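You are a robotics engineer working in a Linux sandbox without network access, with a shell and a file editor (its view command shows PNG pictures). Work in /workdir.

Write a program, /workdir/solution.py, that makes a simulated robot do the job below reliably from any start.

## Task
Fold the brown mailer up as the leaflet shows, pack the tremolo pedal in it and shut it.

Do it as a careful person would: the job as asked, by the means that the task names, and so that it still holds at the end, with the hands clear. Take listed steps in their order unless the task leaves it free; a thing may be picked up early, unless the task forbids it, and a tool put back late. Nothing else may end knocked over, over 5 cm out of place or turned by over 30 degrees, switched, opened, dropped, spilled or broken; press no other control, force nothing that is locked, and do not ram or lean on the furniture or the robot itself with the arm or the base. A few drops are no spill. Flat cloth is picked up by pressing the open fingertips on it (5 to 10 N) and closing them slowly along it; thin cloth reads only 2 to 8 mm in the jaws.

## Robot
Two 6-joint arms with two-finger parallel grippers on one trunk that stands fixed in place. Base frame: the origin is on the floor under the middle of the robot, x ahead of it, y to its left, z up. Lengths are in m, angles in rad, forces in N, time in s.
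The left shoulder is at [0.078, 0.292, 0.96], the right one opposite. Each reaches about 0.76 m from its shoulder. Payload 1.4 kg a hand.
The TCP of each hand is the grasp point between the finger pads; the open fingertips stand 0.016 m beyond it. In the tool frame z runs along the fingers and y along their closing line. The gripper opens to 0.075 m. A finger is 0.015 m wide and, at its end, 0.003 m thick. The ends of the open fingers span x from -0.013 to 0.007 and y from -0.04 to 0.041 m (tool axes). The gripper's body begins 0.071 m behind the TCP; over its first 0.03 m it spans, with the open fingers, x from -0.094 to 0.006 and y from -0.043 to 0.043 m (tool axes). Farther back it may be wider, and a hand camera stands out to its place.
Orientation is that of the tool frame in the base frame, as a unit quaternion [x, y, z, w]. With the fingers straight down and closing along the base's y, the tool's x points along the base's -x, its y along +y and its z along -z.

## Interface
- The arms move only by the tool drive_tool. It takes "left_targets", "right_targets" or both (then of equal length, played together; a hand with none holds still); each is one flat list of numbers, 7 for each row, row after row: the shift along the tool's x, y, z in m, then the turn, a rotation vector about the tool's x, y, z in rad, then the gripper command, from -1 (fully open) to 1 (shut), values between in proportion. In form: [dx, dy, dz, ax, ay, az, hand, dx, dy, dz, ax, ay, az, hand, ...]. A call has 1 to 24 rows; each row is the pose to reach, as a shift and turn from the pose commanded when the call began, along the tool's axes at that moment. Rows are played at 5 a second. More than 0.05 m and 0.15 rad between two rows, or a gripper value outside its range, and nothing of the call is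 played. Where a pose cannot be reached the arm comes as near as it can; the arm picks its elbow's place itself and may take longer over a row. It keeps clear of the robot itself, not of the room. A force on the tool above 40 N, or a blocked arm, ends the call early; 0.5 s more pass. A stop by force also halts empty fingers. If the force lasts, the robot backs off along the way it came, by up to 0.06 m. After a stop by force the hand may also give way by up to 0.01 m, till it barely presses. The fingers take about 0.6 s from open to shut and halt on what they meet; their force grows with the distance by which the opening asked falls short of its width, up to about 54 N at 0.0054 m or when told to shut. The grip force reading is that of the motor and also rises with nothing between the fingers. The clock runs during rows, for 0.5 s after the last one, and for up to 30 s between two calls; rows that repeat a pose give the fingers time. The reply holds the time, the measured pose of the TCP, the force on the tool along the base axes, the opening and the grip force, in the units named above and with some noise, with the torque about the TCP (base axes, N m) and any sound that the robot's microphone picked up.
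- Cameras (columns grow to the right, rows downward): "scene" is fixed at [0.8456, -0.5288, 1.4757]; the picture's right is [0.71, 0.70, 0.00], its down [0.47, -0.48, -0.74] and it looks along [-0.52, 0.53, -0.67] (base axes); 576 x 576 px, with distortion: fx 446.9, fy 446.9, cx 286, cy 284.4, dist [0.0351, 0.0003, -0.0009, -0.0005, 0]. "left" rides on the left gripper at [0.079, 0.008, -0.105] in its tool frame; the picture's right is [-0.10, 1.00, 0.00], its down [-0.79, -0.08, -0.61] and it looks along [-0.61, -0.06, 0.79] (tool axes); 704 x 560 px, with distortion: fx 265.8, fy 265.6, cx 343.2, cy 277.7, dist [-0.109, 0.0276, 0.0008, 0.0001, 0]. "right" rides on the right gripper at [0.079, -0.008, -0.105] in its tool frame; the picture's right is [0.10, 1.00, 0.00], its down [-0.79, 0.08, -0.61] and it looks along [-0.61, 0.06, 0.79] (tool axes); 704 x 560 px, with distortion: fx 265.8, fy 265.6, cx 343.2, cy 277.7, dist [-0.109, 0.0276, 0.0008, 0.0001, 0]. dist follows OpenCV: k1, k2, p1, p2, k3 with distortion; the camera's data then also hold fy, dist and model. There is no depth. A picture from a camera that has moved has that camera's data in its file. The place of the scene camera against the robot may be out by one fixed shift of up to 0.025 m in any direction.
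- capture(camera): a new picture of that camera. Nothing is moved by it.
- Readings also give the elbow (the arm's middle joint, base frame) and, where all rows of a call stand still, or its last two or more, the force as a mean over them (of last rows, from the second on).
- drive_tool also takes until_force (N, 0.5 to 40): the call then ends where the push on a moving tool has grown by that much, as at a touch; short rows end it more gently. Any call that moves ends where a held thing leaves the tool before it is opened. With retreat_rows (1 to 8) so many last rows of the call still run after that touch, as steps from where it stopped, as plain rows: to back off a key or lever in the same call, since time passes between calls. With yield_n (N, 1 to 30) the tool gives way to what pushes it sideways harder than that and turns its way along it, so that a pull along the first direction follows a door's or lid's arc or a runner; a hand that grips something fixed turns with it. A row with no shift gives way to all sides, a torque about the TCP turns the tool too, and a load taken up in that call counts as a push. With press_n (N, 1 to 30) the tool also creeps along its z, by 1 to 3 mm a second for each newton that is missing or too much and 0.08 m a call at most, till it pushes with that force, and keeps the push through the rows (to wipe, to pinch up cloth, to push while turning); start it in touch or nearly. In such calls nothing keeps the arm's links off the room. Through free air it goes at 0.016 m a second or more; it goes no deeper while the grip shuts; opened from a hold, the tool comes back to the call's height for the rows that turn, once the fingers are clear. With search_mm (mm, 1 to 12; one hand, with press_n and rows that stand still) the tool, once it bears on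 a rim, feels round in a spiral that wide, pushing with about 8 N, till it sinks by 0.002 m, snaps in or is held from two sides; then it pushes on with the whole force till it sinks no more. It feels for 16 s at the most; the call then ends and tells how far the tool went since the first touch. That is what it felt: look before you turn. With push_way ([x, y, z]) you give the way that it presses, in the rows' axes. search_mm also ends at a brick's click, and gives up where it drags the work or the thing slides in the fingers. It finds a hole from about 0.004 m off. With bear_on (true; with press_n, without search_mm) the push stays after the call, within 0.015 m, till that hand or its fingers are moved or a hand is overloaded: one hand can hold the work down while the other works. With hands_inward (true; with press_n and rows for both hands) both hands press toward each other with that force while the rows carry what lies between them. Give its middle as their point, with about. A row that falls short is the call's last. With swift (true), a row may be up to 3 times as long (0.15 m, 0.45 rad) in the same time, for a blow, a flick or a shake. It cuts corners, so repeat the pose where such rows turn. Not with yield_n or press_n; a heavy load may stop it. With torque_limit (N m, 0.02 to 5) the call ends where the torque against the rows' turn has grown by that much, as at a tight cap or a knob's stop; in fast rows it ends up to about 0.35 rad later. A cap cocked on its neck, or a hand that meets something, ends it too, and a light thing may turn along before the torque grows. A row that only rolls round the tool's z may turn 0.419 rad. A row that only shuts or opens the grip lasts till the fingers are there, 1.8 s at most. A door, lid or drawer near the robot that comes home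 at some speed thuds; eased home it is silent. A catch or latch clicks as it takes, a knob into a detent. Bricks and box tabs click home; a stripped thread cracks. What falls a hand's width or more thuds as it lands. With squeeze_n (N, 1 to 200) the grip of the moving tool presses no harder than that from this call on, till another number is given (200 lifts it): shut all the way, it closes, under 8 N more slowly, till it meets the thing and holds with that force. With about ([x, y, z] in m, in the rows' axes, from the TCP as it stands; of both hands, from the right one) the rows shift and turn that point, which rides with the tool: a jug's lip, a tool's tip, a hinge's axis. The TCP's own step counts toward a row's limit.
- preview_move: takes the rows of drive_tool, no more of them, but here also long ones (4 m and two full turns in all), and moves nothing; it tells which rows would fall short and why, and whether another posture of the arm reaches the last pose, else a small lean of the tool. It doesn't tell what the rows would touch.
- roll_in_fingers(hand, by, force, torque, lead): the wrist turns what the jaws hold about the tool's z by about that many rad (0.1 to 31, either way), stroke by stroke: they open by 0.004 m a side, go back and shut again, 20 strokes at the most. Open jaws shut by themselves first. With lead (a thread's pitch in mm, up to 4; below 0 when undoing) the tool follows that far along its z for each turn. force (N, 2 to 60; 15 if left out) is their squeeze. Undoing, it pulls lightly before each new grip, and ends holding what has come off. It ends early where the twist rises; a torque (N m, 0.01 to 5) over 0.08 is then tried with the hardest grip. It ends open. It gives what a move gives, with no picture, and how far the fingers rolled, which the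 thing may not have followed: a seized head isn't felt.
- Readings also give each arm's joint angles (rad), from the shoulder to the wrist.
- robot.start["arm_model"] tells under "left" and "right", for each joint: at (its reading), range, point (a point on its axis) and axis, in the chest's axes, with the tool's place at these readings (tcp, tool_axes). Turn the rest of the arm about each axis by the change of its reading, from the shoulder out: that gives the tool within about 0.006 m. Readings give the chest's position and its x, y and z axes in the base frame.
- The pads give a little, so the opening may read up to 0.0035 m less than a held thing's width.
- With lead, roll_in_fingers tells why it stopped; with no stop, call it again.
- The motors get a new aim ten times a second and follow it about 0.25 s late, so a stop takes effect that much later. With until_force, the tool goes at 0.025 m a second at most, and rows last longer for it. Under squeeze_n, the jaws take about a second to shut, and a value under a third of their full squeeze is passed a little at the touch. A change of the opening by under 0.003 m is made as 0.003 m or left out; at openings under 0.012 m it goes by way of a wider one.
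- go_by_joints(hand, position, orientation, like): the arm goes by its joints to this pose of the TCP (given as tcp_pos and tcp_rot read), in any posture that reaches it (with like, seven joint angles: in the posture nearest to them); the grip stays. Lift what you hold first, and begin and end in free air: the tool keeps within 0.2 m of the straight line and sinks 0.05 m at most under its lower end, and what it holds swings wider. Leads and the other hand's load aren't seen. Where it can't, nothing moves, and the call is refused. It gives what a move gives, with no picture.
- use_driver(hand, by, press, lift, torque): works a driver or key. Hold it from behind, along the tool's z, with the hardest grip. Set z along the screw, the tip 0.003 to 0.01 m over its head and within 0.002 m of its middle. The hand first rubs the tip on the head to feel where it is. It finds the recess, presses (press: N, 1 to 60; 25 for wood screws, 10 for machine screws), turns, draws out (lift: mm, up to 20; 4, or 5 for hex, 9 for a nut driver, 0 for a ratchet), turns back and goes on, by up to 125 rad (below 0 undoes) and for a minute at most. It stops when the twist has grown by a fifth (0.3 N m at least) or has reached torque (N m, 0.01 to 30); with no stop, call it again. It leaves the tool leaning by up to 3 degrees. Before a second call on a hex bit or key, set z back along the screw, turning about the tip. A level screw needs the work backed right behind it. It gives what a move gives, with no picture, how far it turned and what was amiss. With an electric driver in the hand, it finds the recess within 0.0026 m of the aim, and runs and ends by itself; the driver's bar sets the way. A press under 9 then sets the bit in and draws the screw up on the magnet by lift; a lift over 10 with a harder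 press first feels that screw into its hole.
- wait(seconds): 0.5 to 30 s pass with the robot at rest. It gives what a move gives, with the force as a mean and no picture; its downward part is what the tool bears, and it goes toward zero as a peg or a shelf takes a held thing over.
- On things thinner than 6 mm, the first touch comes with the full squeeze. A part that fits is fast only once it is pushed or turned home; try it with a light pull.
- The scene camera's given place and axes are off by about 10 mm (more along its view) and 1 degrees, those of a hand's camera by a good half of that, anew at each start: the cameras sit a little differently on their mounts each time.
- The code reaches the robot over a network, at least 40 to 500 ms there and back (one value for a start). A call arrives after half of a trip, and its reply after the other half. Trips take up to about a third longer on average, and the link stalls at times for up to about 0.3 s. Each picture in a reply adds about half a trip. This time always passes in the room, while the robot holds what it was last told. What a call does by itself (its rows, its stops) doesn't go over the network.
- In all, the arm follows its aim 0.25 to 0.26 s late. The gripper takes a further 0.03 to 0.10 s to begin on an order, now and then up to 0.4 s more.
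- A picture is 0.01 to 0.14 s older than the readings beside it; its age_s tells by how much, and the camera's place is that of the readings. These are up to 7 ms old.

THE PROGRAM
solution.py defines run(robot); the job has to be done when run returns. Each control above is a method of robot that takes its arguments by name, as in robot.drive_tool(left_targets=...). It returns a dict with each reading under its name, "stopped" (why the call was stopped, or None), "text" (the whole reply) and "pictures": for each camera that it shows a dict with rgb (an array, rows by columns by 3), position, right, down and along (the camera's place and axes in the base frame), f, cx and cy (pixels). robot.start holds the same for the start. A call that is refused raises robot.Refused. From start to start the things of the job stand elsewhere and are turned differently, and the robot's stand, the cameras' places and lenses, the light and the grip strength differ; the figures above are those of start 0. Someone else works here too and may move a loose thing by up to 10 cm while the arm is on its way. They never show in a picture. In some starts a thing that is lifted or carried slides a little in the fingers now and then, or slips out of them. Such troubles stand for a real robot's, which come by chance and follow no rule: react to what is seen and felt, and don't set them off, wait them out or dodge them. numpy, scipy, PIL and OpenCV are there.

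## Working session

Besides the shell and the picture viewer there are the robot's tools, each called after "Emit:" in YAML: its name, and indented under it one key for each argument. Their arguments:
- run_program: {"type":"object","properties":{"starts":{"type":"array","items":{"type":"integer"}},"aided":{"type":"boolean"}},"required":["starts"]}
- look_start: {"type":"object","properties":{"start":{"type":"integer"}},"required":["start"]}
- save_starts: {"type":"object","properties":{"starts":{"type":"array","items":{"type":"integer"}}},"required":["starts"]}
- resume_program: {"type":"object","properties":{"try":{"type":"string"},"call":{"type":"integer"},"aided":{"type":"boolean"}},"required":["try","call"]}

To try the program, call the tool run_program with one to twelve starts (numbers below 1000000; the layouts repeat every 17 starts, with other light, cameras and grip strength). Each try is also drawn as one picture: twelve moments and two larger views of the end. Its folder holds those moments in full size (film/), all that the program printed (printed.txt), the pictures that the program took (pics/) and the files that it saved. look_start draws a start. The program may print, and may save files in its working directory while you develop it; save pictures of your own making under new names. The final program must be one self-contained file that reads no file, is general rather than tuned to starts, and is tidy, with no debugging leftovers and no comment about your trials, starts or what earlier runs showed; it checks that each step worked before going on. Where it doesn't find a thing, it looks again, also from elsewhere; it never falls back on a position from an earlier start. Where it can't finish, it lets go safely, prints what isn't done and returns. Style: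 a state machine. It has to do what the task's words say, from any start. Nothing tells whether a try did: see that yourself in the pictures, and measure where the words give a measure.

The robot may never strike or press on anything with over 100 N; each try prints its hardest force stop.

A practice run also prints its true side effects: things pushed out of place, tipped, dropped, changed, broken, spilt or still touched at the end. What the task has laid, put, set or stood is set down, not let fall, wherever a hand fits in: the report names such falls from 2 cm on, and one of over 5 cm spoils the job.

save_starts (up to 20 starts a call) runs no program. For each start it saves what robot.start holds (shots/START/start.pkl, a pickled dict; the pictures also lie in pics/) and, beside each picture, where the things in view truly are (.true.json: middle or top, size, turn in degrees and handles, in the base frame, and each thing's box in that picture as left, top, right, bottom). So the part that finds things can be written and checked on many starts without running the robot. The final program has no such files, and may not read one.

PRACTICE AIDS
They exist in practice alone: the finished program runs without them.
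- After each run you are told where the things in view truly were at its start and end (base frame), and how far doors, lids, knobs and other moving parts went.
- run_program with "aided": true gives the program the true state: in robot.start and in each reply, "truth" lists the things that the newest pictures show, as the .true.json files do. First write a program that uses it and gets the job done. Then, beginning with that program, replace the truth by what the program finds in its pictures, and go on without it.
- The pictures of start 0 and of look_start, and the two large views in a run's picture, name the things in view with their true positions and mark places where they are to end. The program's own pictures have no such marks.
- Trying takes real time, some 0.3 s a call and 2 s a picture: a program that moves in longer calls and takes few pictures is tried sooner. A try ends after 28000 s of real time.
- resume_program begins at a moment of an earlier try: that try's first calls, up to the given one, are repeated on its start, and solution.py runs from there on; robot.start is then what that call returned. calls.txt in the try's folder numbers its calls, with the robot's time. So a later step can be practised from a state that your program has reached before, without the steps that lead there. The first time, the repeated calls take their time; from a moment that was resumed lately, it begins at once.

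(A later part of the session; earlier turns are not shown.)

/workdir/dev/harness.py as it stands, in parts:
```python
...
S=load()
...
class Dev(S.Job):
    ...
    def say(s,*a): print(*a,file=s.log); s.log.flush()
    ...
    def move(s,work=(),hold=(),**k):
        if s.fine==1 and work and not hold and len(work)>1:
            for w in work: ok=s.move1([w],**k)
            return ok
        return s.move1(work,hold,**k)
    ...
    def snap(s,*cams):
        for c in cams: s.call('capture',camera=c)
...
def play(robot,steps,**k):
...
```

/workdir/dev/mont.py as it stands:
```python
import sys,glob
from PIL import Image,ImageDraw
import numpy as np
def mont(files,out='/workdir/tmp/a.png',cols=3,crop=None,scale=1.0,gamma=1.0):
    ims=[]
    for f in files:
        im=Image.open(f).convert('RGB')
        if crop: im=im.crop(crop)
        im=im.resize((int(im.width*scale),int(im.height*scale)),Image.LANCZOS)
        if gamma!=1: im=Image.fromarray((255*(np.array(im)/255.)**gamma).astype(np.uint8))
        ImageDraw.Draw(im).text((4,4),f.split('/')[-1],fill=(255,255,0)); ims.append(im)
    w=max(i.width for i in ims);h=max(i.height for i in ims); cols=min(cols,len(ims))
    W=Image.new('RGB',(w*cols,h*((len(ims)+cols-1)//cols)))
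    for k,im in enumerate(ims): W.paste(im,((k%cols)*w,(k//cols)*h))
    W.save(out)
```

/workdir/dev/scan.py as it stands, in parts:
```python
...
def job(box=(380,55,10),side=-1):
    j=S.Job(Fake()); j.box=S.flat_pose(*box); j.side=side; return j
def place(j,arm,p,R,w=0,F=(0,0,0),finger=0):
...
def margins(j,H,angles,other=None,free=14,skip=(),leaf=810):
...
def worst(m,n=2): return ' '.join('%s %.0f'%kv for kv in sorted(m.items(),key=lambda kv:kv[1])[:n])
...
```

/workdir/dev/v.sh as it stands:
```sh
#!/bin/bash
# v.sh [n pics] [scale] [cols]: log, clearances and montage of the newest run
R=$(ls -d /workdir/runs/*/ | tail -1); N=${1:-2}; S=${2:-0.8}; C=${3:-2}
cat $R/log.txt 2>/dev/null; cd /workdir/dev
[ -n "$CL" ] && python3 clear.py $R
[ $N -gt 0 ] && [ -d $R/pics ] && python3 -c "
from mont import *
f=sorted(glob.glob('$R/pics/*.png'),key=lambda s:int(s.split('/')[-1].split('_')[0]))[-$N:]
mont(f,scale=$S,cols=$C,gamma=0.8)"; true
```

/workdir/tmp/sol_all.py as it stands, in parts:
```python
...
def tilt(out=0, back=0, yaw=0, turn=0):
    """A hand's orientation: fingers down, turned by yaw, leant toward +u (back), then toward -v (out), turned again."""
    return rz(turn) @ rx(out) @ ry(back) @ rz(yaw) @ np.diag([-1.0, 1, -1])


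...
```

Emit:
resume_program:
  try: "059_start15"
  call: 33
  aided: true

```text
start 15: the program ran to its end; ended at 253 s after 67 calls; force stops 0; side effects: pedal box is still touched; picture: runs/060_start15/film.png
truly, at the start (base frame, m): brown mailer middle [0.38, 0.055, 0.741], turned -80.0 degrees; tremolo pedal middle [0.605, -0.161, 0.756], turned 73.0 degrees; brown mailer inside top [0.384, 0.055, 0.743], turned -80.0 degrees; brown mailer left front ear middle [0.29, 0.141, 0.741], turned to -0.0 degrees (shut 90.0, open 0.0); brown mailer left outer wall middle [0.361, 0.166, 0.741], turned to -0.0 degrees (shut 90.0, open 0.0); brown mailer front wall middle [0.306, 0.042, 0.741], turned to 0.0 degrees (shut 90.0, open 0.0); brown mailer right front ear middle [0.324, -0.056, 0.741], turned to -0.0 degrees (shut 90.0, open 0.0); brown mailer left wall top middle [0.355, 0.198, 0.741], turned to -0.0 degrees (shut 90.0, open 0.0); brown mailer right inner wall middle [0.41, -0.119, 0.741], turned to -0.0 degrees (shut 90.0, open 0.0); brown mailer right wall top middle [0.404, -0.088, 0.741], turned to -0.0 degrees (shut 90.0, open 0.0); brown mailer right outer wall middle [0.399, -0.056, 0.741], turned to -0.0 degrees (shut 90.0, open 0.0); brown mailer left inner wall middle [0.35, 0.229, 0.741], turned to -0.0 degrees (shut 90.0, open 0.0); brown mailer left back ear middle [0.436, 0.166, 0.741], turned to 0.0 degrees (shut 90.0, open 0.0); brown mailer back wall middle [0.454, 0.068, 0.741], turned to -0.0 degrees (shut 90.0, open 0.0); brown mailer right back ear middle [0.469, -0.031, 0.741], turned to 0.0 degrees (shut 90.0, open 0.0); brown mailer left lid wing middle [0.511, 0.172, 0.741], turned to 0.0 degrees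 (shut 90.0, open 0.0)
truly, at the end (base frame, m): brown mailer middle [0.39, 0.055, 0.741], turned -81.0 degrees; tremolo pedal middle [0.605, -0.161, 0.756], turned 73.0 degrees; brown mailer inside top [0.394, 0.055, 0.743], turned -81.0 degrees; brown mailer right wall top middle [0.403, -0.024, 0.801], turned to 69.5 degrees (shut 90.0, open 0.0); brown mailer left outer wall middle [0.371, 0.166, 0.742], turned to 0.7 degrees (shut 90.0, open 0.0); brown mailer right front ear middle [0.375, -0.029, 0.77], turned to 89.4 degrees (shut 90.0, open 0.0); brown mailer right inner wall middle [0.402, -0.021, 0.774], turned to 108.9 degrees (shut 90.0, open 0.0); brown mailer right outer wall middle [0.403, -0.028, 0.771], turned to 89.8 degrees (shut 90.0, open 0.0); brown mailer left front ear middle [0.321, 0.144, 0.769], turned to -15.0 degrees (shut 90.0, open 0.0); brown mailer left back ear middle [0.428, 0.162, 0.768], turned to -14.8 degrees (shut 90.0, open 0.0); brown mailer front wall middle [0.343, 0.047, 0.77], turned to 87.5 degrees (shut 90.0, open 0.0); brown mailer back wall middle [0.44, 0.063, 0.77], turned to 81.8 degrees (shut 90.0, open 0.0); brown mailer right back ear middle [0.433, -0.019, 0.772], turned to 89.4 degrees (shut 90.0, open 0.0); brown mailer right lid wing middle [0.463, -0.027, 0.843], turned to 6.9 degrees (shut 90.0, open 0.0); brown mailer left wall top middle [0.366, 0.198, 0.742], turned to 0.0 degrees (shut 90.0, open 0.0); brown mailer left lid wing middle [0.427, 0.153, 0.844], turned to 24.7 degrees (shut 90.0, open 0.0)
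truly, parts that move: brown mailer left front ear turns from 90 (shut) to 0 (open) degrees: -0 at the start, -30.7 to 0.1 on the way, -15 at the end; brown mailer left outer wall turns from 90 (shut) to 0 (open) degrees: -0 at the start, -0 to 0.9 on the way, 0.7 at the end; brown mailer front wall turns from 90 (shut) to 0 (open) degrees: 0 at the start, 0 to 147.6 on the way, 87.5 at the end; brown mailer right front ear turns from 90 (shut) to 0 (open) degrees: -0 at the start, -30.7 to 158.9 on the way, 89.4 at the end; brown mailer left wall top turns from 90 (shut) to 0 (open) degrees: -0 at the start, -0 to -0 on the way, 0 at the end; brown mailer right inner wall turns from 90 (shut) to 0 (open) degrees: -0 at the start, -0.2 to 109.4 on the way, 108.9 at the end; brown mailer right wall top turns from 90 (shut) to 0 (open) degrees: -0 at the start, -0.2 to 88.7 on the way, 69.5 at the end; brown mailer right outer wall turns from 90 (shut) to 0 (open) degrees: -0 at the start, -0 to 90.4 on the way, 89.8 at the end
```

```bash
cd /workdir; dev/v.sh 1 1.2 1
```

```text
34 raise_fron: L[-2,70,100] F[-1,1,0] w0 
35 press: L[19,43,-1] F[-2,1,24] w0 
36 raise_fron: R[-92,-40,22] F[-1,-1,0] w0 L[21,43,0] F[-1,0,23] w0 
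37 raise_fron: R[-20,-40,40] F[-1,0,3] w0 F128
38 raise_fron: L[24,40,3] F[-1,0,10] w0 
39 raise_fron: R[-8,-40,24] F[-6,-4,14] w0 box[5,-1,2,0,0] lfe-26 F147 rfe-26
41 raise_fron: R[-85,-58,82] F[1,0,-2] w0 box[5,0,2,0,0] lfe-15 F88 rfe-15
42 raise_fron: L[25,40,4] F[0,1,14] w0 box[5,0,2,0,0] 
43 let_go: L[4,59,86] F[1,0,-1] w0 box[5,0,2,0,0] 
== raise_front call 44 t=135 lfe-15 F88 rfe-15 lbe-15 B76 rbe-15 lw25
== locate call 45 t=136 lfe-15 F88 rfe-15 lbe-15 B76 rbe-15 lw25
46 brace: L[2,85,102] F[-1,-1,0] w40 
47 press: L[-7,52,0] F[1,2,26] w40 
== brace call 48 t=142 lfe-15 F88 rfe-15 lbe-15 B76 rbe-15 lw25
49 fold_ear: R[-75,-140,60] F[2,0,-1] w0 
50 fold_ear: R[-20,-79,16] F[-2,-3,0] w0 F91 rfe110
51 fold_ear: R[0,-150,59] F[0,-1,-1] w0 F88 rfe55
== fold_ear[-1] call 52 t=153 lfe-15 F88 rfe55 lbe-15 B76 rbe-15 lw25
53 fold_ear: R[83,-153,36] F[-2,1,1] w0 
54 fold_ear: R[14,-75,16] F[1,-1,0] w0 B81 rbe102
55 fold_ear: R[0,-152,58] F[-1,0,0] w0 rbe50
== fold_ear[1] call 56 t=165 lfe-15 F88 rfe55 lbe-15 B81 rbe50 lw25
58 set_ears: R[-1,-61,10] F[-1,-2,1] w75 F74 rfe159 B72 rbe158
59 set_ears: R[-1,-151,57] F[0,0,-1] w40 rfe89 rbe88
== set_ears call 60 t=179 lfe-15 F74 rfe89 lbe-15 B73 rbe88 lw25
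62 square_wal: R[-60,-130,78] F[1,0,0] w0 F88
63 square_wal: R[98,-104,104] F[1,-2,0] w0 
64 square_wal: R[9,-166,103] F[3,0,0] w0 B82 rw7
== square_walls call 65 t=198 lfe-15 F88 rfe89 lbe-15 B82 rbe88 lw25 rw7
== locate call 66 t=199 lfe-15 F88 rfe89 lbe-15 B82 rbe88 lw25 rw7
67 get_under: R[-12,-211,7] F[0,0,1] w40 
68 get_under: R[-13,-210,-3] F[0,-1,6] w40 
69 get_under: R[-15,-198,9] F[0,0,1] w40 ro5
70 raise_side: R[-15,-189,6] F[0,0,0] w40 ri3 rt3
71 raise_side: R[-12,-174,23] F[1,3,0] w2 ri11 rt10 ro8
72 raise_side: R[-14,-170,25] F[1,-5,0] w2 
73 raise_side: R[-13,-141,43] F[-1,-6,1] w2 ri8 rt69
74 raise_side: R[-13,-129,36] F[-4,2,0] w2 ri54 rt66
75 raise_side: R[-12,-81,91] F[-2,-2,-4] w2 ri13 rt20 ro79
76 raise_side: R[-12,-176,113] F[1,1,0] w30 ri21 rt31 ro36
== raise_side call 77 t=226 lfe-15 F88 rfe89 ri21 rt31 ro36 lbe-15 B82 rbe88 lw25 rw7
== locate call 78 t=226 lfe-15 F88 rfe89 ri21 rt31 ro36 lbe-15 B82 rbe88 lw25 rw7
79 roll_side: R[-2,-191,30] F[0,0,0] w66 L-1
80 roll_side: R[-3,-135,21] F[1,-1,1] w66 ri31 rt48 ro56
81 roll_side: R[-4,-106,30] F[0,0,0] w66 ro70
82 roll_side: R[-4,-89,33] F[-1,-2,-1] w66 ri30 rt42 ro80
83 roll_side: R[-2,-48,80] F[0,-1,0] w60 ri31 rt47 ro82
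84 roll_side: R[-1,-40,62] F[0,-1,0] w52 ri37 rt58 ro90 rbe90
85 roll_side: R[0,-38,47] F[-2,0,2] w46 ri46 rt68
86 roll_side: R[2,-43,32] F[-1,0,2] w39 rfe90 ri48 rt85
87 roll_side: R[2,-52,24] F[0,1,2] w30 ri62 rt89
88 roll_side: R[3,-63,23] F[-1,-1,5] w21 ri74
89 roll_side: R[2,-67,23] F[-2,-1,8] w17 rfe91 ri88 rt79
90 roll_side: R[3,-76,23] F[0,1,7] w17 rfe89 ri89
91 roll_side: R[3,-76,23] F[-1,1,7] w16 ri90
92 roll_side: R[3,-77,23] F[0,1,7] w16 
93 roll_side: R[3,-77,23] F[0,1,7] w16 
94 roll_side: R[0,-78,16] F[1,0,12] w16 ri95 rt76 ro89
95 roll_side: R[-10,-79,0] F[4,1,12] w13 ri106 rt70
96 roll_side: R[-7,-79,6] F[2,2,-6] w9 ri109 rt71
97 roll_side: R[-3,-80,10] F[1,1,-2] w26 rt70
98 roll_side: R[-19,-80,73] F[0,-1,-1] w26 
== roll_side call 99 t=253 lfe-15 F88 rfe89 ri109 rt70 ro90 lbe-15 B82 rbe89 lw25 rw7
```

```bash
cd /workdir; cat > solution.py <<'E'
import sys; sys.path.insert(0,'/workdir/dev')
from harness import *
Way=S.Way; tilt=S.tilt; on_wall=S.on_wall; square_to_wall=S.square_to_wall
def fine(j): j.fine=1
def mid(j): j.fine=2
def coarse(j): j.fine=0
def pic(j): j.snap('scene')
def ang(j): j.say('      ',' '.join('%s%.1f'%(SH[k],j.tang[k]) for k in (('outer',-1),('top',-1),('inner',-1),'front','back')))
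def seat(self):
    self.move([Way([0, -79, 80], tilt(10, 0, 90), 0), Way([0, -79, 63])]); ang(self)
    for f in (3,6,9,12,16,20):
        self.move([Way(force=[0, 0, -f])],settle=1); ang(self)
    self.move([Way([0, -79, 80], force=[0, 0, 0])], step=10); ang(self)
def run(robot):
    play(robot,['locate',ang,fine,seat])
E
```

```text
(no output)
```

Emit:
resume_program:
  try: "060_start15"
  call: 99
  aided: true

```text
start 15: the program ran to its end; ended at 267 s after 10 calls; force stops 0; side effects: pedal box is still touched; pedal box flap is still touched; picture: runs/061_start15/film.png
truly, at the start (base frame, m): brown mailer middle [0.38, 0.055, 0.741], turned -80.0 degrees; tremolo pedal middle [0.605, -0.161, 0.756], turned 73.0 degrees; brown mailer inside top [0.384, 0.055, 0.743], turned -80.0 degrees; brown mailer left front ear middle [0.29, 0.141, 0.741], turned to -0.0 degrees (shut 90.0, open 0.0); brown mailer left outer wall middle [0.361, 0.166, 0.741], turned to -0.0 degrees (shut 90.0, open 0.0); brown mailer front wall middle [0.306, 0.042, 0.741], turned to 0.0 degrees (shut 90.0, open 0.0); brown mailer right front ear middle [0.324, -0.056, 0.741], turned to -0.0 degrees (shut 90.0, open 0.0); brown mailer left wall top middle [0.355, 0.198, 0.741], turned to -0.0 degrees (shut 90.0, open 0.0); brown mailer right inner wall middle [0.41, -0.119, 0.741], turned to -0.0 degrees (shut 90.0, open 0.0); brown mailer right wall top middle [0.404, -0.088, 0.741], turned to -0.0 degrees (shut 90.0, open 0.0); brown mailer right outer wall middle [0.399, -0.056, 0.741], turned to -0.0 degrees (shut 90.0, open 0.0); brown mailer left inner wall middle [0.35, 0.229, 0.741], turned to -0.0 degrees (shut 90.0, open 0.0);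 brown mailer left back ear middle [0.436, 0.166, 0.741], turned to 0.0 degrees (shut 90.0, open 0.0); brown mailer back wall middle [0.454, 0.068, 0.741], turned to -0.0 degrees (shut 90.0, open 0.0); brown mailer right back ear middle [0.469, -0.031, 0.741], turned to 0.0 degrees (shut 90.0, open 0.0); brown mailer left lid wing middle [0.511, 0.172, 0.741], turned to 0.0 degrees (shut 90.0, open 0.0)
truly, at the end (base frame, m): brown mailer middle [0.39, 0.055, 0.741], turned -81.0 degrees; tremolo pedal middle [0.605, -0.161, 0.756], turned 73.0 degrees; brown mailer inside top [0.394, 0.055, 0.743], turned -81.0 degrees; brown mailer right inner wall middle [0.405, -0.037, 0.802], turned to 64.5 degrees (shut 90.0, open 0.0); brown mailer right wall top middle [0.409, -0.064, 0.79], turned to 46.7 degrees (shut 90.0, open 0.0); brown mailer left outer wall middle [0.371, 0.166, 0.742], turned to 0.7 degrees (shut 90.0, open 0.0); brown mailer right lid wing middle [0.463, -0.027, 0.843], turned to 6.9 degrees (shut 90.0, open 0.0); brown mailer left front ear middle [0.321, 0.144, 0.769], turned to -14.9 degrees (shut 90.0, open 0.0); brown mailer right front ear middle [0.375, -0.029, 0.77], turned to 88.8 degrees (shut 90.0, open 0.0); brown mailer right back ear middle [0.433, -0.02, 0.771], turned to 86.8 degrees (shut 90.0, open 0.0); brown mailer left back ear middle [0.428, 0.162, 0.768], turned to -14.8 degrees (shut 90.0, open 0.0); brown mailer right outer wall middle [0.406, -0.046, 0.764], turned to 50.6 degrees (shut 90.0, open 0.0); brown mailer front wall middle [0.343, 0.047, 0.77], turned to 87.5 degrees (shut 90.0, open 0.0); brown mailer back wall middle [0.439, 0.063, 0.77], turned to 82.1 degrees (shut 90.0, open 0.0); brown mailer left wall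 top middle [0.366, 0.198, 0.742], turned to 0.0 degrees (shut 90.0, open 0.0); brown mailer lid middle [0.45, 0.065, 0.843], turned to -1.1 degrees (shut 90.0, open 0.0)
truly, parts that move: brown mailer left front ear turns from 90 (shut) to 0 (open) degrees: -0 at the start, -30.7 to 0.1 on the way, -14.9 at the end; brown mailer left outer wall turns from 90 (shut) to 0 (open) degrees: -0 at the start, -0 to 0.9 on the way, 0.7 at the end; brown mailer front wall turns from 90 (shut) to 0 (open) degrees: 0 at the start, 0 to 147.6 on the way, 87.5 at the end; brown mailer right front ear turns from 90 (shut) to 0 (open) degrees: -0 at the start, -30.7 to 158.9 on the way, 88.8 at the end; brown mailer left wall top turns from 90 (shut) to 0 (open) degrees: -0 at the start, -0 to -0 on the way, 0 at the end; brown mailer right inner wall turns from 90 (shut) to 0 (open) degrees: -0 at the start, -0.2 to 109.4 on the way, 64.5 at the end; brown mailer right wall top turns from 90 (shut) to 0 (open) degrees: -0 at the start, -0.2 to 88.7 on the way, 46.7 at the end; brown mailer right outer wall turns from 90 (shut) to 0 (open) degrees: -0 at the start, -0 to 90.4 on the way, 50.6 at the end
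```

```bash
cd /workdir; dev/v.sh 0
```

```text
== locate call 100 t=254 lfe-15 F88 rfe89 ri109 rt70 ro90 lbe-15 B82 rbe89 lw25 rw7
       ro89.8 rt69.5 ri108.9 F87.5 B81.8
101 seat: R[1,-80,80] F[0,-1,0] w0 
102 seat: R[1,-80,64] F[0,-1,2] w0 ri65 rt47 ro52 rbe86
       ro52.0 rt46.7 ri65.1 F87.5 B81.8
103 seat: R[0,-80,62] F[0,1,0] w0 ri67 rt48
       ro51.6 rt48.5 ri66.8 F87.5 B81.8
104 seat: R[-1,-80,59] F[-2,0,1] w0 ri69 rt50 ro51
       ro50.9 rt50.0 ri69.0 F87.5 B81.8
105 seat: R[-2,-80,58] F[-1,-1,5] w0 
       ro50.9 rt49.9 ri69.0 F87.5 B81.8
106 seat: R[-2,-80,57] F[2,0,10] w0 
       ro50.9 rt49.9 ri69.1 F87.5 B81.9
107 seat: R[-2,-81,57] F[1,0,13] w0 
       ro50.7 rt49.9 ri69.2 F87.5 B82.0
108 seat: R[-2,-81,56] F[-1,-1,14] w0 
       ro50.6 rt49.9 ri69.3 F87.5 B82.1
109 seat: R[0,-80,77] F[0,0,-1] w0 ri64 rt47
       ro50.6 rt46.7 ri64.5 F87.5 B82.1
```

```bash
cd /workdir/dev; cat > /tmp/s1.py <<'E'
import sys; sys.path.insert(0,'/workdir/dev')
from scan import *
ang={'front':90,'back':91,('wing',1):25,('front ear',1):-15,('back ear',1):-15,('front ear',-1):90,('back ear',-1):90}
def on_inner(outer, inner):
    a, b = np.radians([outer, inner]); reach = 83.3 + 58 * np.cos(a) + 38 * np.cos(b)
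    return [-12, -reach, 1.35 + 58 * np.sin(a) + 38 * np.sin(b)]
res={}
boxes=((385,52,2),(385,52,14))
W={}
for box in boxes:
    j=job(box,-1)
    W[box]=[place(j,j.work,on_inner(2,125),tilt(-35,-28),2,(0,7,0)),place(j,j.work,on_inner(78,112),tilt(-22,-28),2),place(j,j.work,(-2,-40,45),tilt(12,-28),47,finger=1),place(j,j.work,(-2,-47,80),tilt(46,-28),60,finger=1),place(j,j.work,(-2,-80,20),tilt(0,-28),9),place(j,j.work,(0,-56,12),tilt(38,0,90),75)]
    print(box,[worst(margins(j,w,ang,skip=[(k,-1) for k in('outer','top','inner','front ear','back ear')]),2) for w in W[box]])
    j=job(box,-1); H=place(j,j.hold,(1,45,2.7),tilt(-35,-2,-90),40,(0,0,-24)); print(worst(margins(j,H,ang,skip=['base']),5),[worst({k:v for k,v in margins(j,w,{},H).items() if 'hands' in k},1) for w in W[box]])
out=[]
for c in itertools.product((-35,-42,-50),(-8,-16),(-90,-120,-150,180),(0,15)):
  for p in ((0,45),(0,56)):
    m={}
    for box in boxes:
        j=job(box,-1); H=place(j,j.hold,(*p,2.7),tilt(*c),0,(0,0,-24))
        mm=margins(j,H,ang,skip=['base'])
        for k,v in mm.items(): m[k]=min(m.get(k,99),v)
        if min(m.values())<0: break
        tA=cKDTree(H['A']); tB=cKDTree(H['B'])
        for i,w in enumerate(W[box]): m['w%d'%i]=min(m.get('w%d'%i,99),min(tA.query(w['A'],distance_upper_bound=40)[0].min(),tB.query(w['B'],distance_upper_bound=40)[0].min(),40)-5)
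    out.append((min(m.values()),c,p,worst(m,4)))
for o in sorted(out,reverse=True)[:8]: print(o[1:])
E
python3 /tmp/s1.py
```

```text
(385, 52, 2) ['f11~F -2 f-11~rw 2', 'f-11~T 0 f11~L 18', 'f11~L -2 f11~T -2', 'f11~rw 5 f11~L 18', 'f11~L -2 f11~rw -2', 'f10~F -2 f-10~B -2']
plate~L -2 f11~lw -2 plate~lfe -1 f-11~F 0 plate~lbe 2 ['hands -3', 'hands 0', 'hands 28', 'hands 35', 'hands 35', 'hands 25']
(385, 52, 14) ['f11~F -2 f-11~rw 2', 'f-11~T 0 f11~L 18', 'f11~L -2 f11~T -2', 'f11~rw 5 f11~L 18', 'f11~L -2 f11~rw -2', 'f10~F -2 f-10~B -2']
plate~L -2 f11~lw -2 plate~lfe -1 f-11~F 0 plate~lbe 2 ['hands 11', 'hands 27', 'hands 28', 'hands 35', 'hands 35', 'hands 25']
((-35, -8, -90, 15), (0, 56), 'plate~lfe -2 plate~F -1 plate~L 1 plate~lw 7')
((-35, -8, -90, 15), (0, 45), 'plate~F -2 f-11~lfe -0 plate~L 1 plate~T 10')
((-35, -8, -90, 0), (0, 56), 'plate~lw -2 plate~lfe -2 plate~F 3 plate~L 8')
((-35, -8, -90, 0), (0, 45), 'plate~lfe -2 plate~lw -2 plate~F -2 plate~L 8')
((-35, -8, -120, 15), (0, 56), 'f-11~F -2 plate~lfe -2 plate~lw 10 f-11~lo 19')
((-35, -8, -120, 15), (0, 45), 'f-11~F -2 plate~lfe -2 plate~lw 15 table 21')
((-35, -8, -120, 0), (0, 56), 'f-11~F -2 plate~lfe -2 plate~lw 1 plate~L 17')
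((-35, -8, -120, 0), (0, 45), 'f-11~F -2 plate~lfe -2 plate~lw 6 plate~L 12')
```

```bash
cd /workdir/dev; cat > /tmp/s1.py <<'E'
import sys; sys.path.insert(0,'/workdir/dev')
from scan import *
ang={'front':88,'back':75,('wing',1):25,('front ear',1):-15,('back ear',1):-15,('front ear',-1):90,('back ear',-1):90}
def on_inner(outer, inner):
    a, b = np.radians([outer, inner]); reach = 83.3 + 58 * np.cos(a) + 38 * np.cos(b)
    return [-12, -reach, 1.35 + 58 * np.sin(a) + 38 * np.sin(b)]
boxes=((385,52,2),(385,52,14))
def search(ang,wf,cands,ps,w):
  W={b:wf(job(b,-1)) for b in boxes}; out=[]
  for c in cands:
    for p in ps:
      m={}
      for box in boxes:
        j=job(box,-1); H=place(j,j.hold,(*p,2.7),tilt(*c),w,(0,0,-24))
        for k,v in margins(j,H,ang,skip=['base']).items(): m[k]=min(m.get(k,99),v+(5 if 'f' in k.split('~')[-1].lower() else 0))
        if min(m.values())<0: break
        tA=cKDTree(H['A']); tB=cKDTree(H['B'])
        for i,x in enumerate(W[box]): m['w%d'%i]=min(m.get('w%d'%i,99),min(tA.query(x['A'],distance_upper_bound=40)[0].min(),tB.query(x['B'],distance_upper_bound=40)[0].min(),40)-5)
      out.append((min(m.values()),c,p,worst(m,5)))
  for o in sorted(out,reverse=True)[:5]: print(o[1:])
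search(ang,lambda j:[place(j,j.work,on_inner(2,125),tilt(-35,-28),2,(0,7,0)),place(j,j.work,on_inner(70,105),tilt(-15,-28),2)],list(itertools.product((-36,-41),(-2,2),(-90,),(-6,0,6))),((2,55),(2,64),(6,60)),36)
ang['back']=91
search(ang,lambda j:[place(j,j.work,(-3,-40,45),tilt(12,-33),47,finger=1),place(j,j.work,(-3,-80,20),tilt(0,-33),9)],list(itertools.product((-20,-26,-32),(-8,-12,-16),(-90,),(0,8))),((2,45),(2,55),(6,60)),0)
E
python3 /tmp/s1.py
```

```text
((-36, -2, -90, 6), (2, 55), 'w0 3 plate~lfe 6 f-11~F 8 plate~lw 12 f-11~lo 21')
((-36, -2, -90, 0), (2, 55), 'w0 2 plate~lw 7 plate~lfe 11 f-11~F 12 plate~lbe 20')
((-41, -2, -90, 6), (6, 60), 'w0 2 plate~lw 8 plate~lfe 11 f-11~F 14 f-11~lo 18')
((-41, -2, -90, 0), (6, 60), 'w0 2 plate~lw 3 plate~lfe 16 f-11~F 17 f11~lbe 17')
((-36, -2, -90, -6), (2, 55), 'plate~lw 2 w0 2 plate~lbe 15 f-11~F 15 f-11~lfe 15')
((-20, -12, -90, 0), (2, 55), 'plate~F 4 plate~lw 5 plate~lfe 5 w0 11 plate~L 12')
((-20, -16, -90, 0), (2, 55), 'plate~F 3 plate~lfe 4 plate~lw 10 w0 11 plate~L 17')
((-20, -12, -90, 8), (2, 55), 'plate~L 3 plate~F 4 w0 4 plate~lw 8 plate~lfe 10')
((-20, -16, -90, 8), (6, 60), 'plate~F 3 plate~L 5 plate~lfe 5 plate~lw 7 w0 8')
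((-20, -16, -90, 8), (2, 55), 'plate~F 3 w0 3 f-11~lfe 7 plate~L 9 w1 10')
```

```bash
cd /workdir; ls; ls dev dev/src; wc -l dev/src/*; cat dev/src/a_base.py
```

```text
dev
pics
runs
shots
solution.py
start0
tmp
dev:
__pycache__
body.py
body2.py
clear.py
exp.py
fing.py
fit0.py
fit1.py
fit2.py
fk.sh
geo.py
harness.py
lib0.py
model.py
mont.py
scan.py
src
top.py
util.py
v.sh

dev/src:
a_base.py
c_job.py
  366 dev/src/a_base.py
  190 dev/src/c_job.py
  556 total
import re
from dataclasses import dataclass

import cv2
import numpy as np
from scipy.ndimage import map_coordinates
from scipy.optimize import least_squares
from scipy.spatial.transform import Rotation

LEFT, RIGHT = 1, -1
NAME = {LEFT: "left", RIGHT: "right"}
TABLE_Z = 740.0


class Failed(Exception):
    """The job cannot be finished."""


class Hitch(Exception):
    """A step did not work, and may be tried again."""


# ---------------------------------------------------------------- poses

def rotation(vector):
    return cv2.Rodrigues(np.asarray(vector, float))[0]


def rotation_vector(R):
    return Rotation.from_matrix(R).as_rotvec()


def rx(degrees):
    return rotation([np.radians(degrees), 0, 0])


def ry(degrees):
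    return rotation([0, np.radians(degrees), 0])


def rz(degrees):
    return rotation([0, 0, np.radians(degrees)])


def pose(p=(0, 0, 0), R=np.eye(3)):
    T = np.eye(4)
    T[:3, :3], T[:3, 3] = R, p
    return T


def inverse(T):
    return pose(-T[:3, :3].T @ T[:3, 3], T[:3, :3].T)


def apply(T, points):
    return np.asarray(points, float) @ T[:3, :3].T + T[:3, 3]


def flat_pose(x, y, degrees):
    """A frame that lies on the table."""
    return pose([x, y, TABLE_Z], rz(degrees))


def heading(T):
    return np.degrees(np.arctan2(T[1, 0], T[0, 0]))


def nearest_rotation(R):
    u, _, vt = np.linalg.svd(R)
    return u @ vt


# ---------------------------------------------------------------- the mailer

CARD = 2.7
WALL_U, WALL_END, LID_END, TUCK_END = 46.4, 104.5, 194.0, 246.0
EAR_V, EAR_END, WING_V = 80.0, 123.0, 72.2
OUTER_V, TOP_V, INNER_V, SIDE_END = 83.3, 141.4, 148.0, 204.7
HEIGHT = WALL_END - WALL_U


@dataclass
class Panel:
    parent: object      # key of the panel that it hangs on
    hinge: tuple        # a point of its crease, in the flat blank
    axis: tuple         # the axis about which it folds
    outline: np.ndarray


def make_panels():
    def whole(half):
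        half = np.array(half, float)
        return np.vstack([half, half[::-1] * [1, -1]])

    notch = [(-WALL_END, 10.5), (-100.5, 9.7), (-97.1, 7.4), (-94.8, 4), (-94, 1)]
    tuck = [(TUCK_END, 48), (244.6, 55.5), (240.4, 62), (234.2, 66), (227, 67.5), (LID_END, 67.5)]
    ear = np.array([(50, EAR_V), (50, 120), (53, EAR_END), (86.3, EAR_END), (101.3, 98), (102, EAR_V)])
    wing = np.array([(107, WING_V), (110, 87), (117.6, 100), (130, 112), (145, 121.3), (169.2, 121.3),
                     (187.2, WING_V)])
    outer = np.array([(47.7, OUTER_V), (47.7, TOP_V), (-47.7, TOP_V), (-47.7, OUTER_V)])
    top = np.array([(43.5, TOP_V), (43.5, INNER_V), (-43.5, INNER_V), (-43.5, TOP_V)])
    inner = np.array([(43.5, INNER_V), (41, SIDE_END), (9, SIDE_END), (9, 207), (-9, 207), (-9, SIDE_END),
                      (-41, SIDE_END), (-43.5, INNER_V)])
    panels = {
        "base": Panel(None, (0, 0), (0, 0), whole([(WALL_U, OUTER_V), (-WALL_U, OUTER_V)])),
        "front": Panel("base", (-WALL_U, 0), (0, 1), whole([(-WALL_U, EAR_V), (-WALL_END, EAR_V)] + notch)),
        "back": Panel("base", (WALL_U, 0), (0, -1), whole([(WALL_END, EAR_V), (WALL_U, EAR_V)])),
        "lid": Panel("back", (WALL_END, 0), (0, -1), whole([(LID_END, WING_V), (WALL_END, WING_V)])),
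        "tuck": Panel("lid", (LID_END, 0), (0, -1), whole(tuck)),
    }
    for s in (LEFT, RIGHT):
        panels["front ear", s] = Panel("front", (0, s * EAR_V), (s, 0), ear * [-1, s])
        panels["back ear", s] = Panel("back", (0, s * EAR_V), (s, 0), ear * [1, s])
        panels["wing", s] = Panel("lid", (0, s * WING_V), (s, 0), wing * [1, s])
        panels["outer", s] = Panel("base", (0, s * OUTER_V), (s, 0), outer * [1, s])
        panels["top", s] = Panel(("outer", s), (0, s * TOP_V), (s, 0), top * [1, s])
        panels["inner", s] = Panel(("top", s), (0, s * INNER_V), (s, 0), inner * [1, s])
    return panels


PANELS = make_panels()


def panel_poses(angles):
    """For each panel, the motion that takes it from the flat blank to where these crease angles put it."""
    poses = {"base": np.eye(4)}
    for key, panel in PANELS.items():
        if panel.parent:
            R = rotation(np.radians(angles.get(key, 0.0)) * np.array([*panel.axis, 0]))
            hinge = np.array([*panel.hinge, CARD / 2])
            poses[key] = poses[panel.parent] @ pose(hinge - R @ hinge, R)
    return poses


# ---------------------------------------------------------------- the arms

TIP = pose([1, 0, 16])      # midway between the fingertips, in the tool frame
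OPEN = 75.0
COMPLIANCE = 1e-3 / np.array([240, 300, 250, 15, 13.5, 10])      # of the joints, rad per N mm
LINK_MASS = (1.47, 0.98, 0.47, 0.4, 0.7)
MOVING_JOINTS = [0, 1, 3, 4, 5, 6]


@dataclass
class Row:
    commanded: np.ndarray   # the pose that the arm is told
    goal: np.ndarray        # the pose that the fingertips are to take by it
    width: float
    force: np.ndarray       # what they are to exert
    contact: np.ndarray     # and where, in their own frame


class Arm:
    """Kinematics of one arm, with the corrections that take its readings to where it truly is."""

    def __init__(self, start, side):
        self.name = NAME[side]
        model = start["arm_model"][self.name]
        chest = pose(np.array(start["chest position"]) * 1000, nearest_rotation(np.array(start["chest axes"]).T))
        self.home = np.array(model["at"])[MOVING_JOINTS]
        self.limits = np.array(model["range"])[MOVING_JOINTS]
        self.points = apply(chest, np.array(model["point"])[MOVING_JOINTS] * 1000)
        axes = np.array(model["axis"])[MOVING_JOINTS] @ chest[:3, :3].T
        self.axes = axes / np.linalg.norm(axes, axis=1)[:, None]
        self.tool = chest @ pose(np.array(model["tcp"]) * 1000, nearest_rotation(np.array(model["tool_axes"]).T))
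        self.offset, self.sag = np.zeros(6), np.zeros(6)
        self.stand = np.eye(4)
        self.read(start)
        self.stay(OPEN)

    def read(self, reply):
        self.reading = pose(np.array(reply[self.name + "_tcp_pos"]) * 1000,
                            Rotation.from_quat(reply[self.name + "_tcp_rot"]).as_matrix())
        self.q = self.solve(self.reading, np.array(reply[self.name + "_joint angles"])[MOVING_JOINTS])[0]
        self.felt = np.array(reply[self.name + "_wrist_force"])
        self.opening = reply[self.name + "_width"] * 1000

    def stay(self, width=None):
        """Take the measured pose as the commanded one."""
        self.commanded = self.reading
        self.row = Row(self.reading, self.tip(), self.row.width if width is None else width, np.zeros(3), np.zeros(3))

    def chain(self, q):
        T, points, axes = np.eye(4), [], []
        for point, axis, angle in zip(self.points, self.axes, q - self.home):
            points.append(apply(T, point))
            axes.append(T[:3, :3] @ axis)
            R = rotation(axis * angle)
            T = T @ pose(point - R @ point, R)
        return T @ self.tool, np.array(points), np.array(axes)

    def solve(self, target, q):
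        """Joint angles near q for a pose of the tool, and the miss in mm that remains."""
        q = np.array(q, float)
        for _ in range(40):
            T, points, axes = self.chain(q)
            miss = np.r_[target[:3, 3] - T[:3, 3], 200 * rotation_vector(target[:3, :3] @ T[:3, :3].T)]
            if np.abs(miss).max() < 0.01:
                break
            J = np.vstack([np.cross(axes, T[:3, 3] - points).T, 200 * axes.T])
            step = np.linalg.solve(J.T @ J + 10 * np.eye(6), J.T @ miss)
            q += step * min(1, 0.4 / np.abs(step).max())
        return q, np.linalg.norm(miss)

    def weight_torques(self, q):
        T, points, axes = self.chain(q)
        centres = [*((points[1:4] + points[2:5]) / 2), points[5], apply(T, [-40, 0, -110])]
        torques = np.zeros(6)
        for link, (centre, mass) in enumerate(zip(centres, LINK_MASS), 2):
            torques[:link] += np.sum(np.cross(centre - points[:link], [0, 0, -9.81e-3 * mass]) * axes[:link], 1)
        return torques

    def true_tool(self, q):
        return self.stand @ self.chain(q + self.offset + self.sag * self.weight_torques(q))[0]

    def tip(self):
        return self.true_tool(self.q) @ TIP

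    def joints_for(self, tip, q, force=np.zeros(3), contact=np.zeros(3)):
        """The joint angles to ask for so that the fingertips are at tip and push with force at contact."""
        q, miss = self.solve(inverse(self.stand) @ tip @ inverse(TIP), q)
        T, points, axes = self.chain(q)
        strain = COMPLIANCE * (np.cross(axes, apply(T @ TIP, contact) - points) @ force)
        return q - self.offset - self.sag * self.weight_torques(q) + strain, miss

    def room(self, q):
        """How far the tightest joint is from its end, in degrees."""
        return np.degrees(np.minimum(q - self.limits[:, 0], self.limits[:, 1] - q).min())


def tilt(out=0, back=0, yaw=0, turn=0):
    """A hand's orientation: fingers down, turned by yaw, leant toward +u (back), then toward -v (out), turned again."""
    return rz(turn) @ rx(out) @ ry(back) @ rz(yaw) @ np.diag([-1.0, 1, -1])


@dataclass
class Way:
    """A waypoint in the mailer's frame. What is left out stays as it is."""
    p: object = None        # where the working point of the fingers goes
    R: object = None
    width: float = None
    force: object = None    # what the fingers are to exert there
    finger: int = 0         # the working point is on the tip of this finger (along the tool's y), 0: between them
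    x: float = 0.0          # and this far along the tip


class Body:
    """Moves the hands in the mailer's frame. Moves are written for its right side and mirrored for the left."""

    def __init__(self, robot):
        self.robot = robot
        self.arms = {side: Arm(robot.start, side) for side in (LEFT, RIGHT)}
        self.box = np.eye(4)
        self.side = RIGHT
        self.clicked = False

    @property
    def work(self):
        return self.arms[self.side]

    @property
    def hold(self):
        return self.arms[-self.side]

    def mirrored(self, T):
        flip = np.diag([1.0, -self.side, 1, 1])
        return flip @ T @ flip

    def to_world(self, T):
        return self.box @ self.mirrored(T)

    def to_box(self, T):
        return self.mirrored(inverse(self.box) @ T)

    def box_vector(self, vector):
        return self.box[:3, :3].T @ vector * [1, -self.side, 1]

    def where(self, arm, finger=0, x=0.0):
        return apply(self.to_box(arm.tip()), [x, finger * arm.row.width / 2, 0])

    def call(self, name, **arguments):
        reply = getattr(self.robot, name)(**arguments)
        for arm in self.arms.values():
            if arm.name + "_tcp_pos" in reply:
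                arm.read(reply)
        return reply

    def plan(self, arm, ways, step, turn):
        """The rows that take an arm through the waypoints."""
        rows, q, last = [], arm.q, arm.row
        mirror = np.array([1, -self.side, 1])
        for way in ways:
            T, force = self.to_box(last.goal), self.box_vector(last.force)
            R, width, push = (new if new is not None else old for new, old in
                              ((way.R, T[:3, :3]), (way.width, last.width), (way.force, force)))
            start = apply(T, [way.x, way.finger * last.width / 2, 0])
            shift = np.zeros(3) if way.p is None else np.array(way.p, float) - start
            spin = rotation_vector(T[:3, :3].T @ R)
            contact = last.contact if way.p is None else np.array([way.x, way.finger * width / 2, 0]) * mirror
            count = int(np.ceil(max(np.linalg.norm(shift) / step, np.degrees(np.linalg.norm(spin)) / turn,
                                    np.linalg.norm(push - force) / 3,
                                    np.linalg.norm(contact - last.contact) * np.linalg.norm(force) / 250,
                                    abs(width - last.width) / (8 if way.finger else 25), 0.5)))
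            for t in np.arange(1, count + 1) / count:
                opening = last.width + t * (width - last.width)
                R_t = T[:3, :3] @ rotation(t * spin)
                goal = self.to_world(pose(start + t * shift - R_t @ [way.x, way.finger * opening / 2, 0], R_t))
                row = Row(None, goal, opening, self.box[:3, :3] @ ((force + t * (push - force)) * mirror),
                          last.contact + t * (contact - last.contact))
                q, _ = arm.joints_for(goal, q, row.force, row.contact)
                row.commanded = arm.chain(q)[0]
                rows.append(row)
            last = rows[-1]
        return rows

    def move(self, work=(), hold=(), step=25.0, turn=7.0, settle=0, **options):
        """Play waypoints for either hand or both."""
        plans = {arm: self.plan(arm, ways, step, turn) if ways else [arm.row]
                 for arm, ways in ((self.work, work), (self.hold, hold))}
        steps = [{arm: rows[min(k, len(rows) - 1)] for arm, rows in plans.items()}
                 for k in range(max(map(len, plans.values())) + settle)]
        while steps:
            targets, done = self.targets(steps)
            reply = self.call("drive_tool", **options,
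                              **{arm.name + "_targets": numbers(arm, rows) for arm, rows in targets.items()})
            self.clicked |= "click" in reply["text"]
            if reply["stopped"] and "left the tool" in reply["text"]:
                steps = steps[done[int(re.search(r"in row (\d+)", reply["text"])[1]) - 1] - 1:]
                for arm in plans:
                    arm.commanded = arm.reading
            elif reply["stopped"]:
                for arm in plans:
                    arm.stay()
                raise Hitch("a move was stopped: " + reply["stopped"])
            else:
                for arm in plans:
                    arm.row = steps[done[-1] - 1][arm]
                    arm.commanded = arm.row.commanded
                steps = steps[done[-1]:]
                if "out of reach" in reply["text"]:
                    raise Hitch("a pose was out of reach")

    def targets(self, steps):
        """As many of the steps as fit into one call, cut into short enough rows; and the step that each row is of."""
        last = {arm: arm.commanded for arm in steps[0]}
        rows, done = {arm: [] for arm in last}, []
        for number, step in enumerate(steps, 1):
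            changes = {arm: inverse(last[arm]) @ row.commanded for arm, row in step.items()}
            count = 1 + int(max(max(np.linalg.norm(T[:3, 3]) / 45, np.linalg.norm(rotation_vector(T[:3, :3])) / 0.14)
                                for T in changes.values()))
            if len(done) + count > 24:
                break
            for arm, T in changes.items():
                rows[arm] += [(last[arm] @ pose(t * T[:3, 3], rotation(t * rotation_vector(T[:3, :3]))), step[arm].width)
                              for t in np.arange(1, count + 1) / count]
                last[arm] = step[arm].commanded
            done += [number] * count
        return {arm: rows[arm] for arm in rows if any(step[arm] is not arm.row for step in steps)
                or arm.commanded is not arm.row.commanded}, done


def numbers(arm, rows):
    """Poses and openings in the form that drive_tool takes."""
    changes = [(inverse(arm.commanded) @ T, width) for T, width in rows]
    return [float(n) for T, width in changes
            for n in (*T[:3, 3] / 1000, *rotation_vector(T[:3, :3]), 1 - 2 * width / OPEN)]
```

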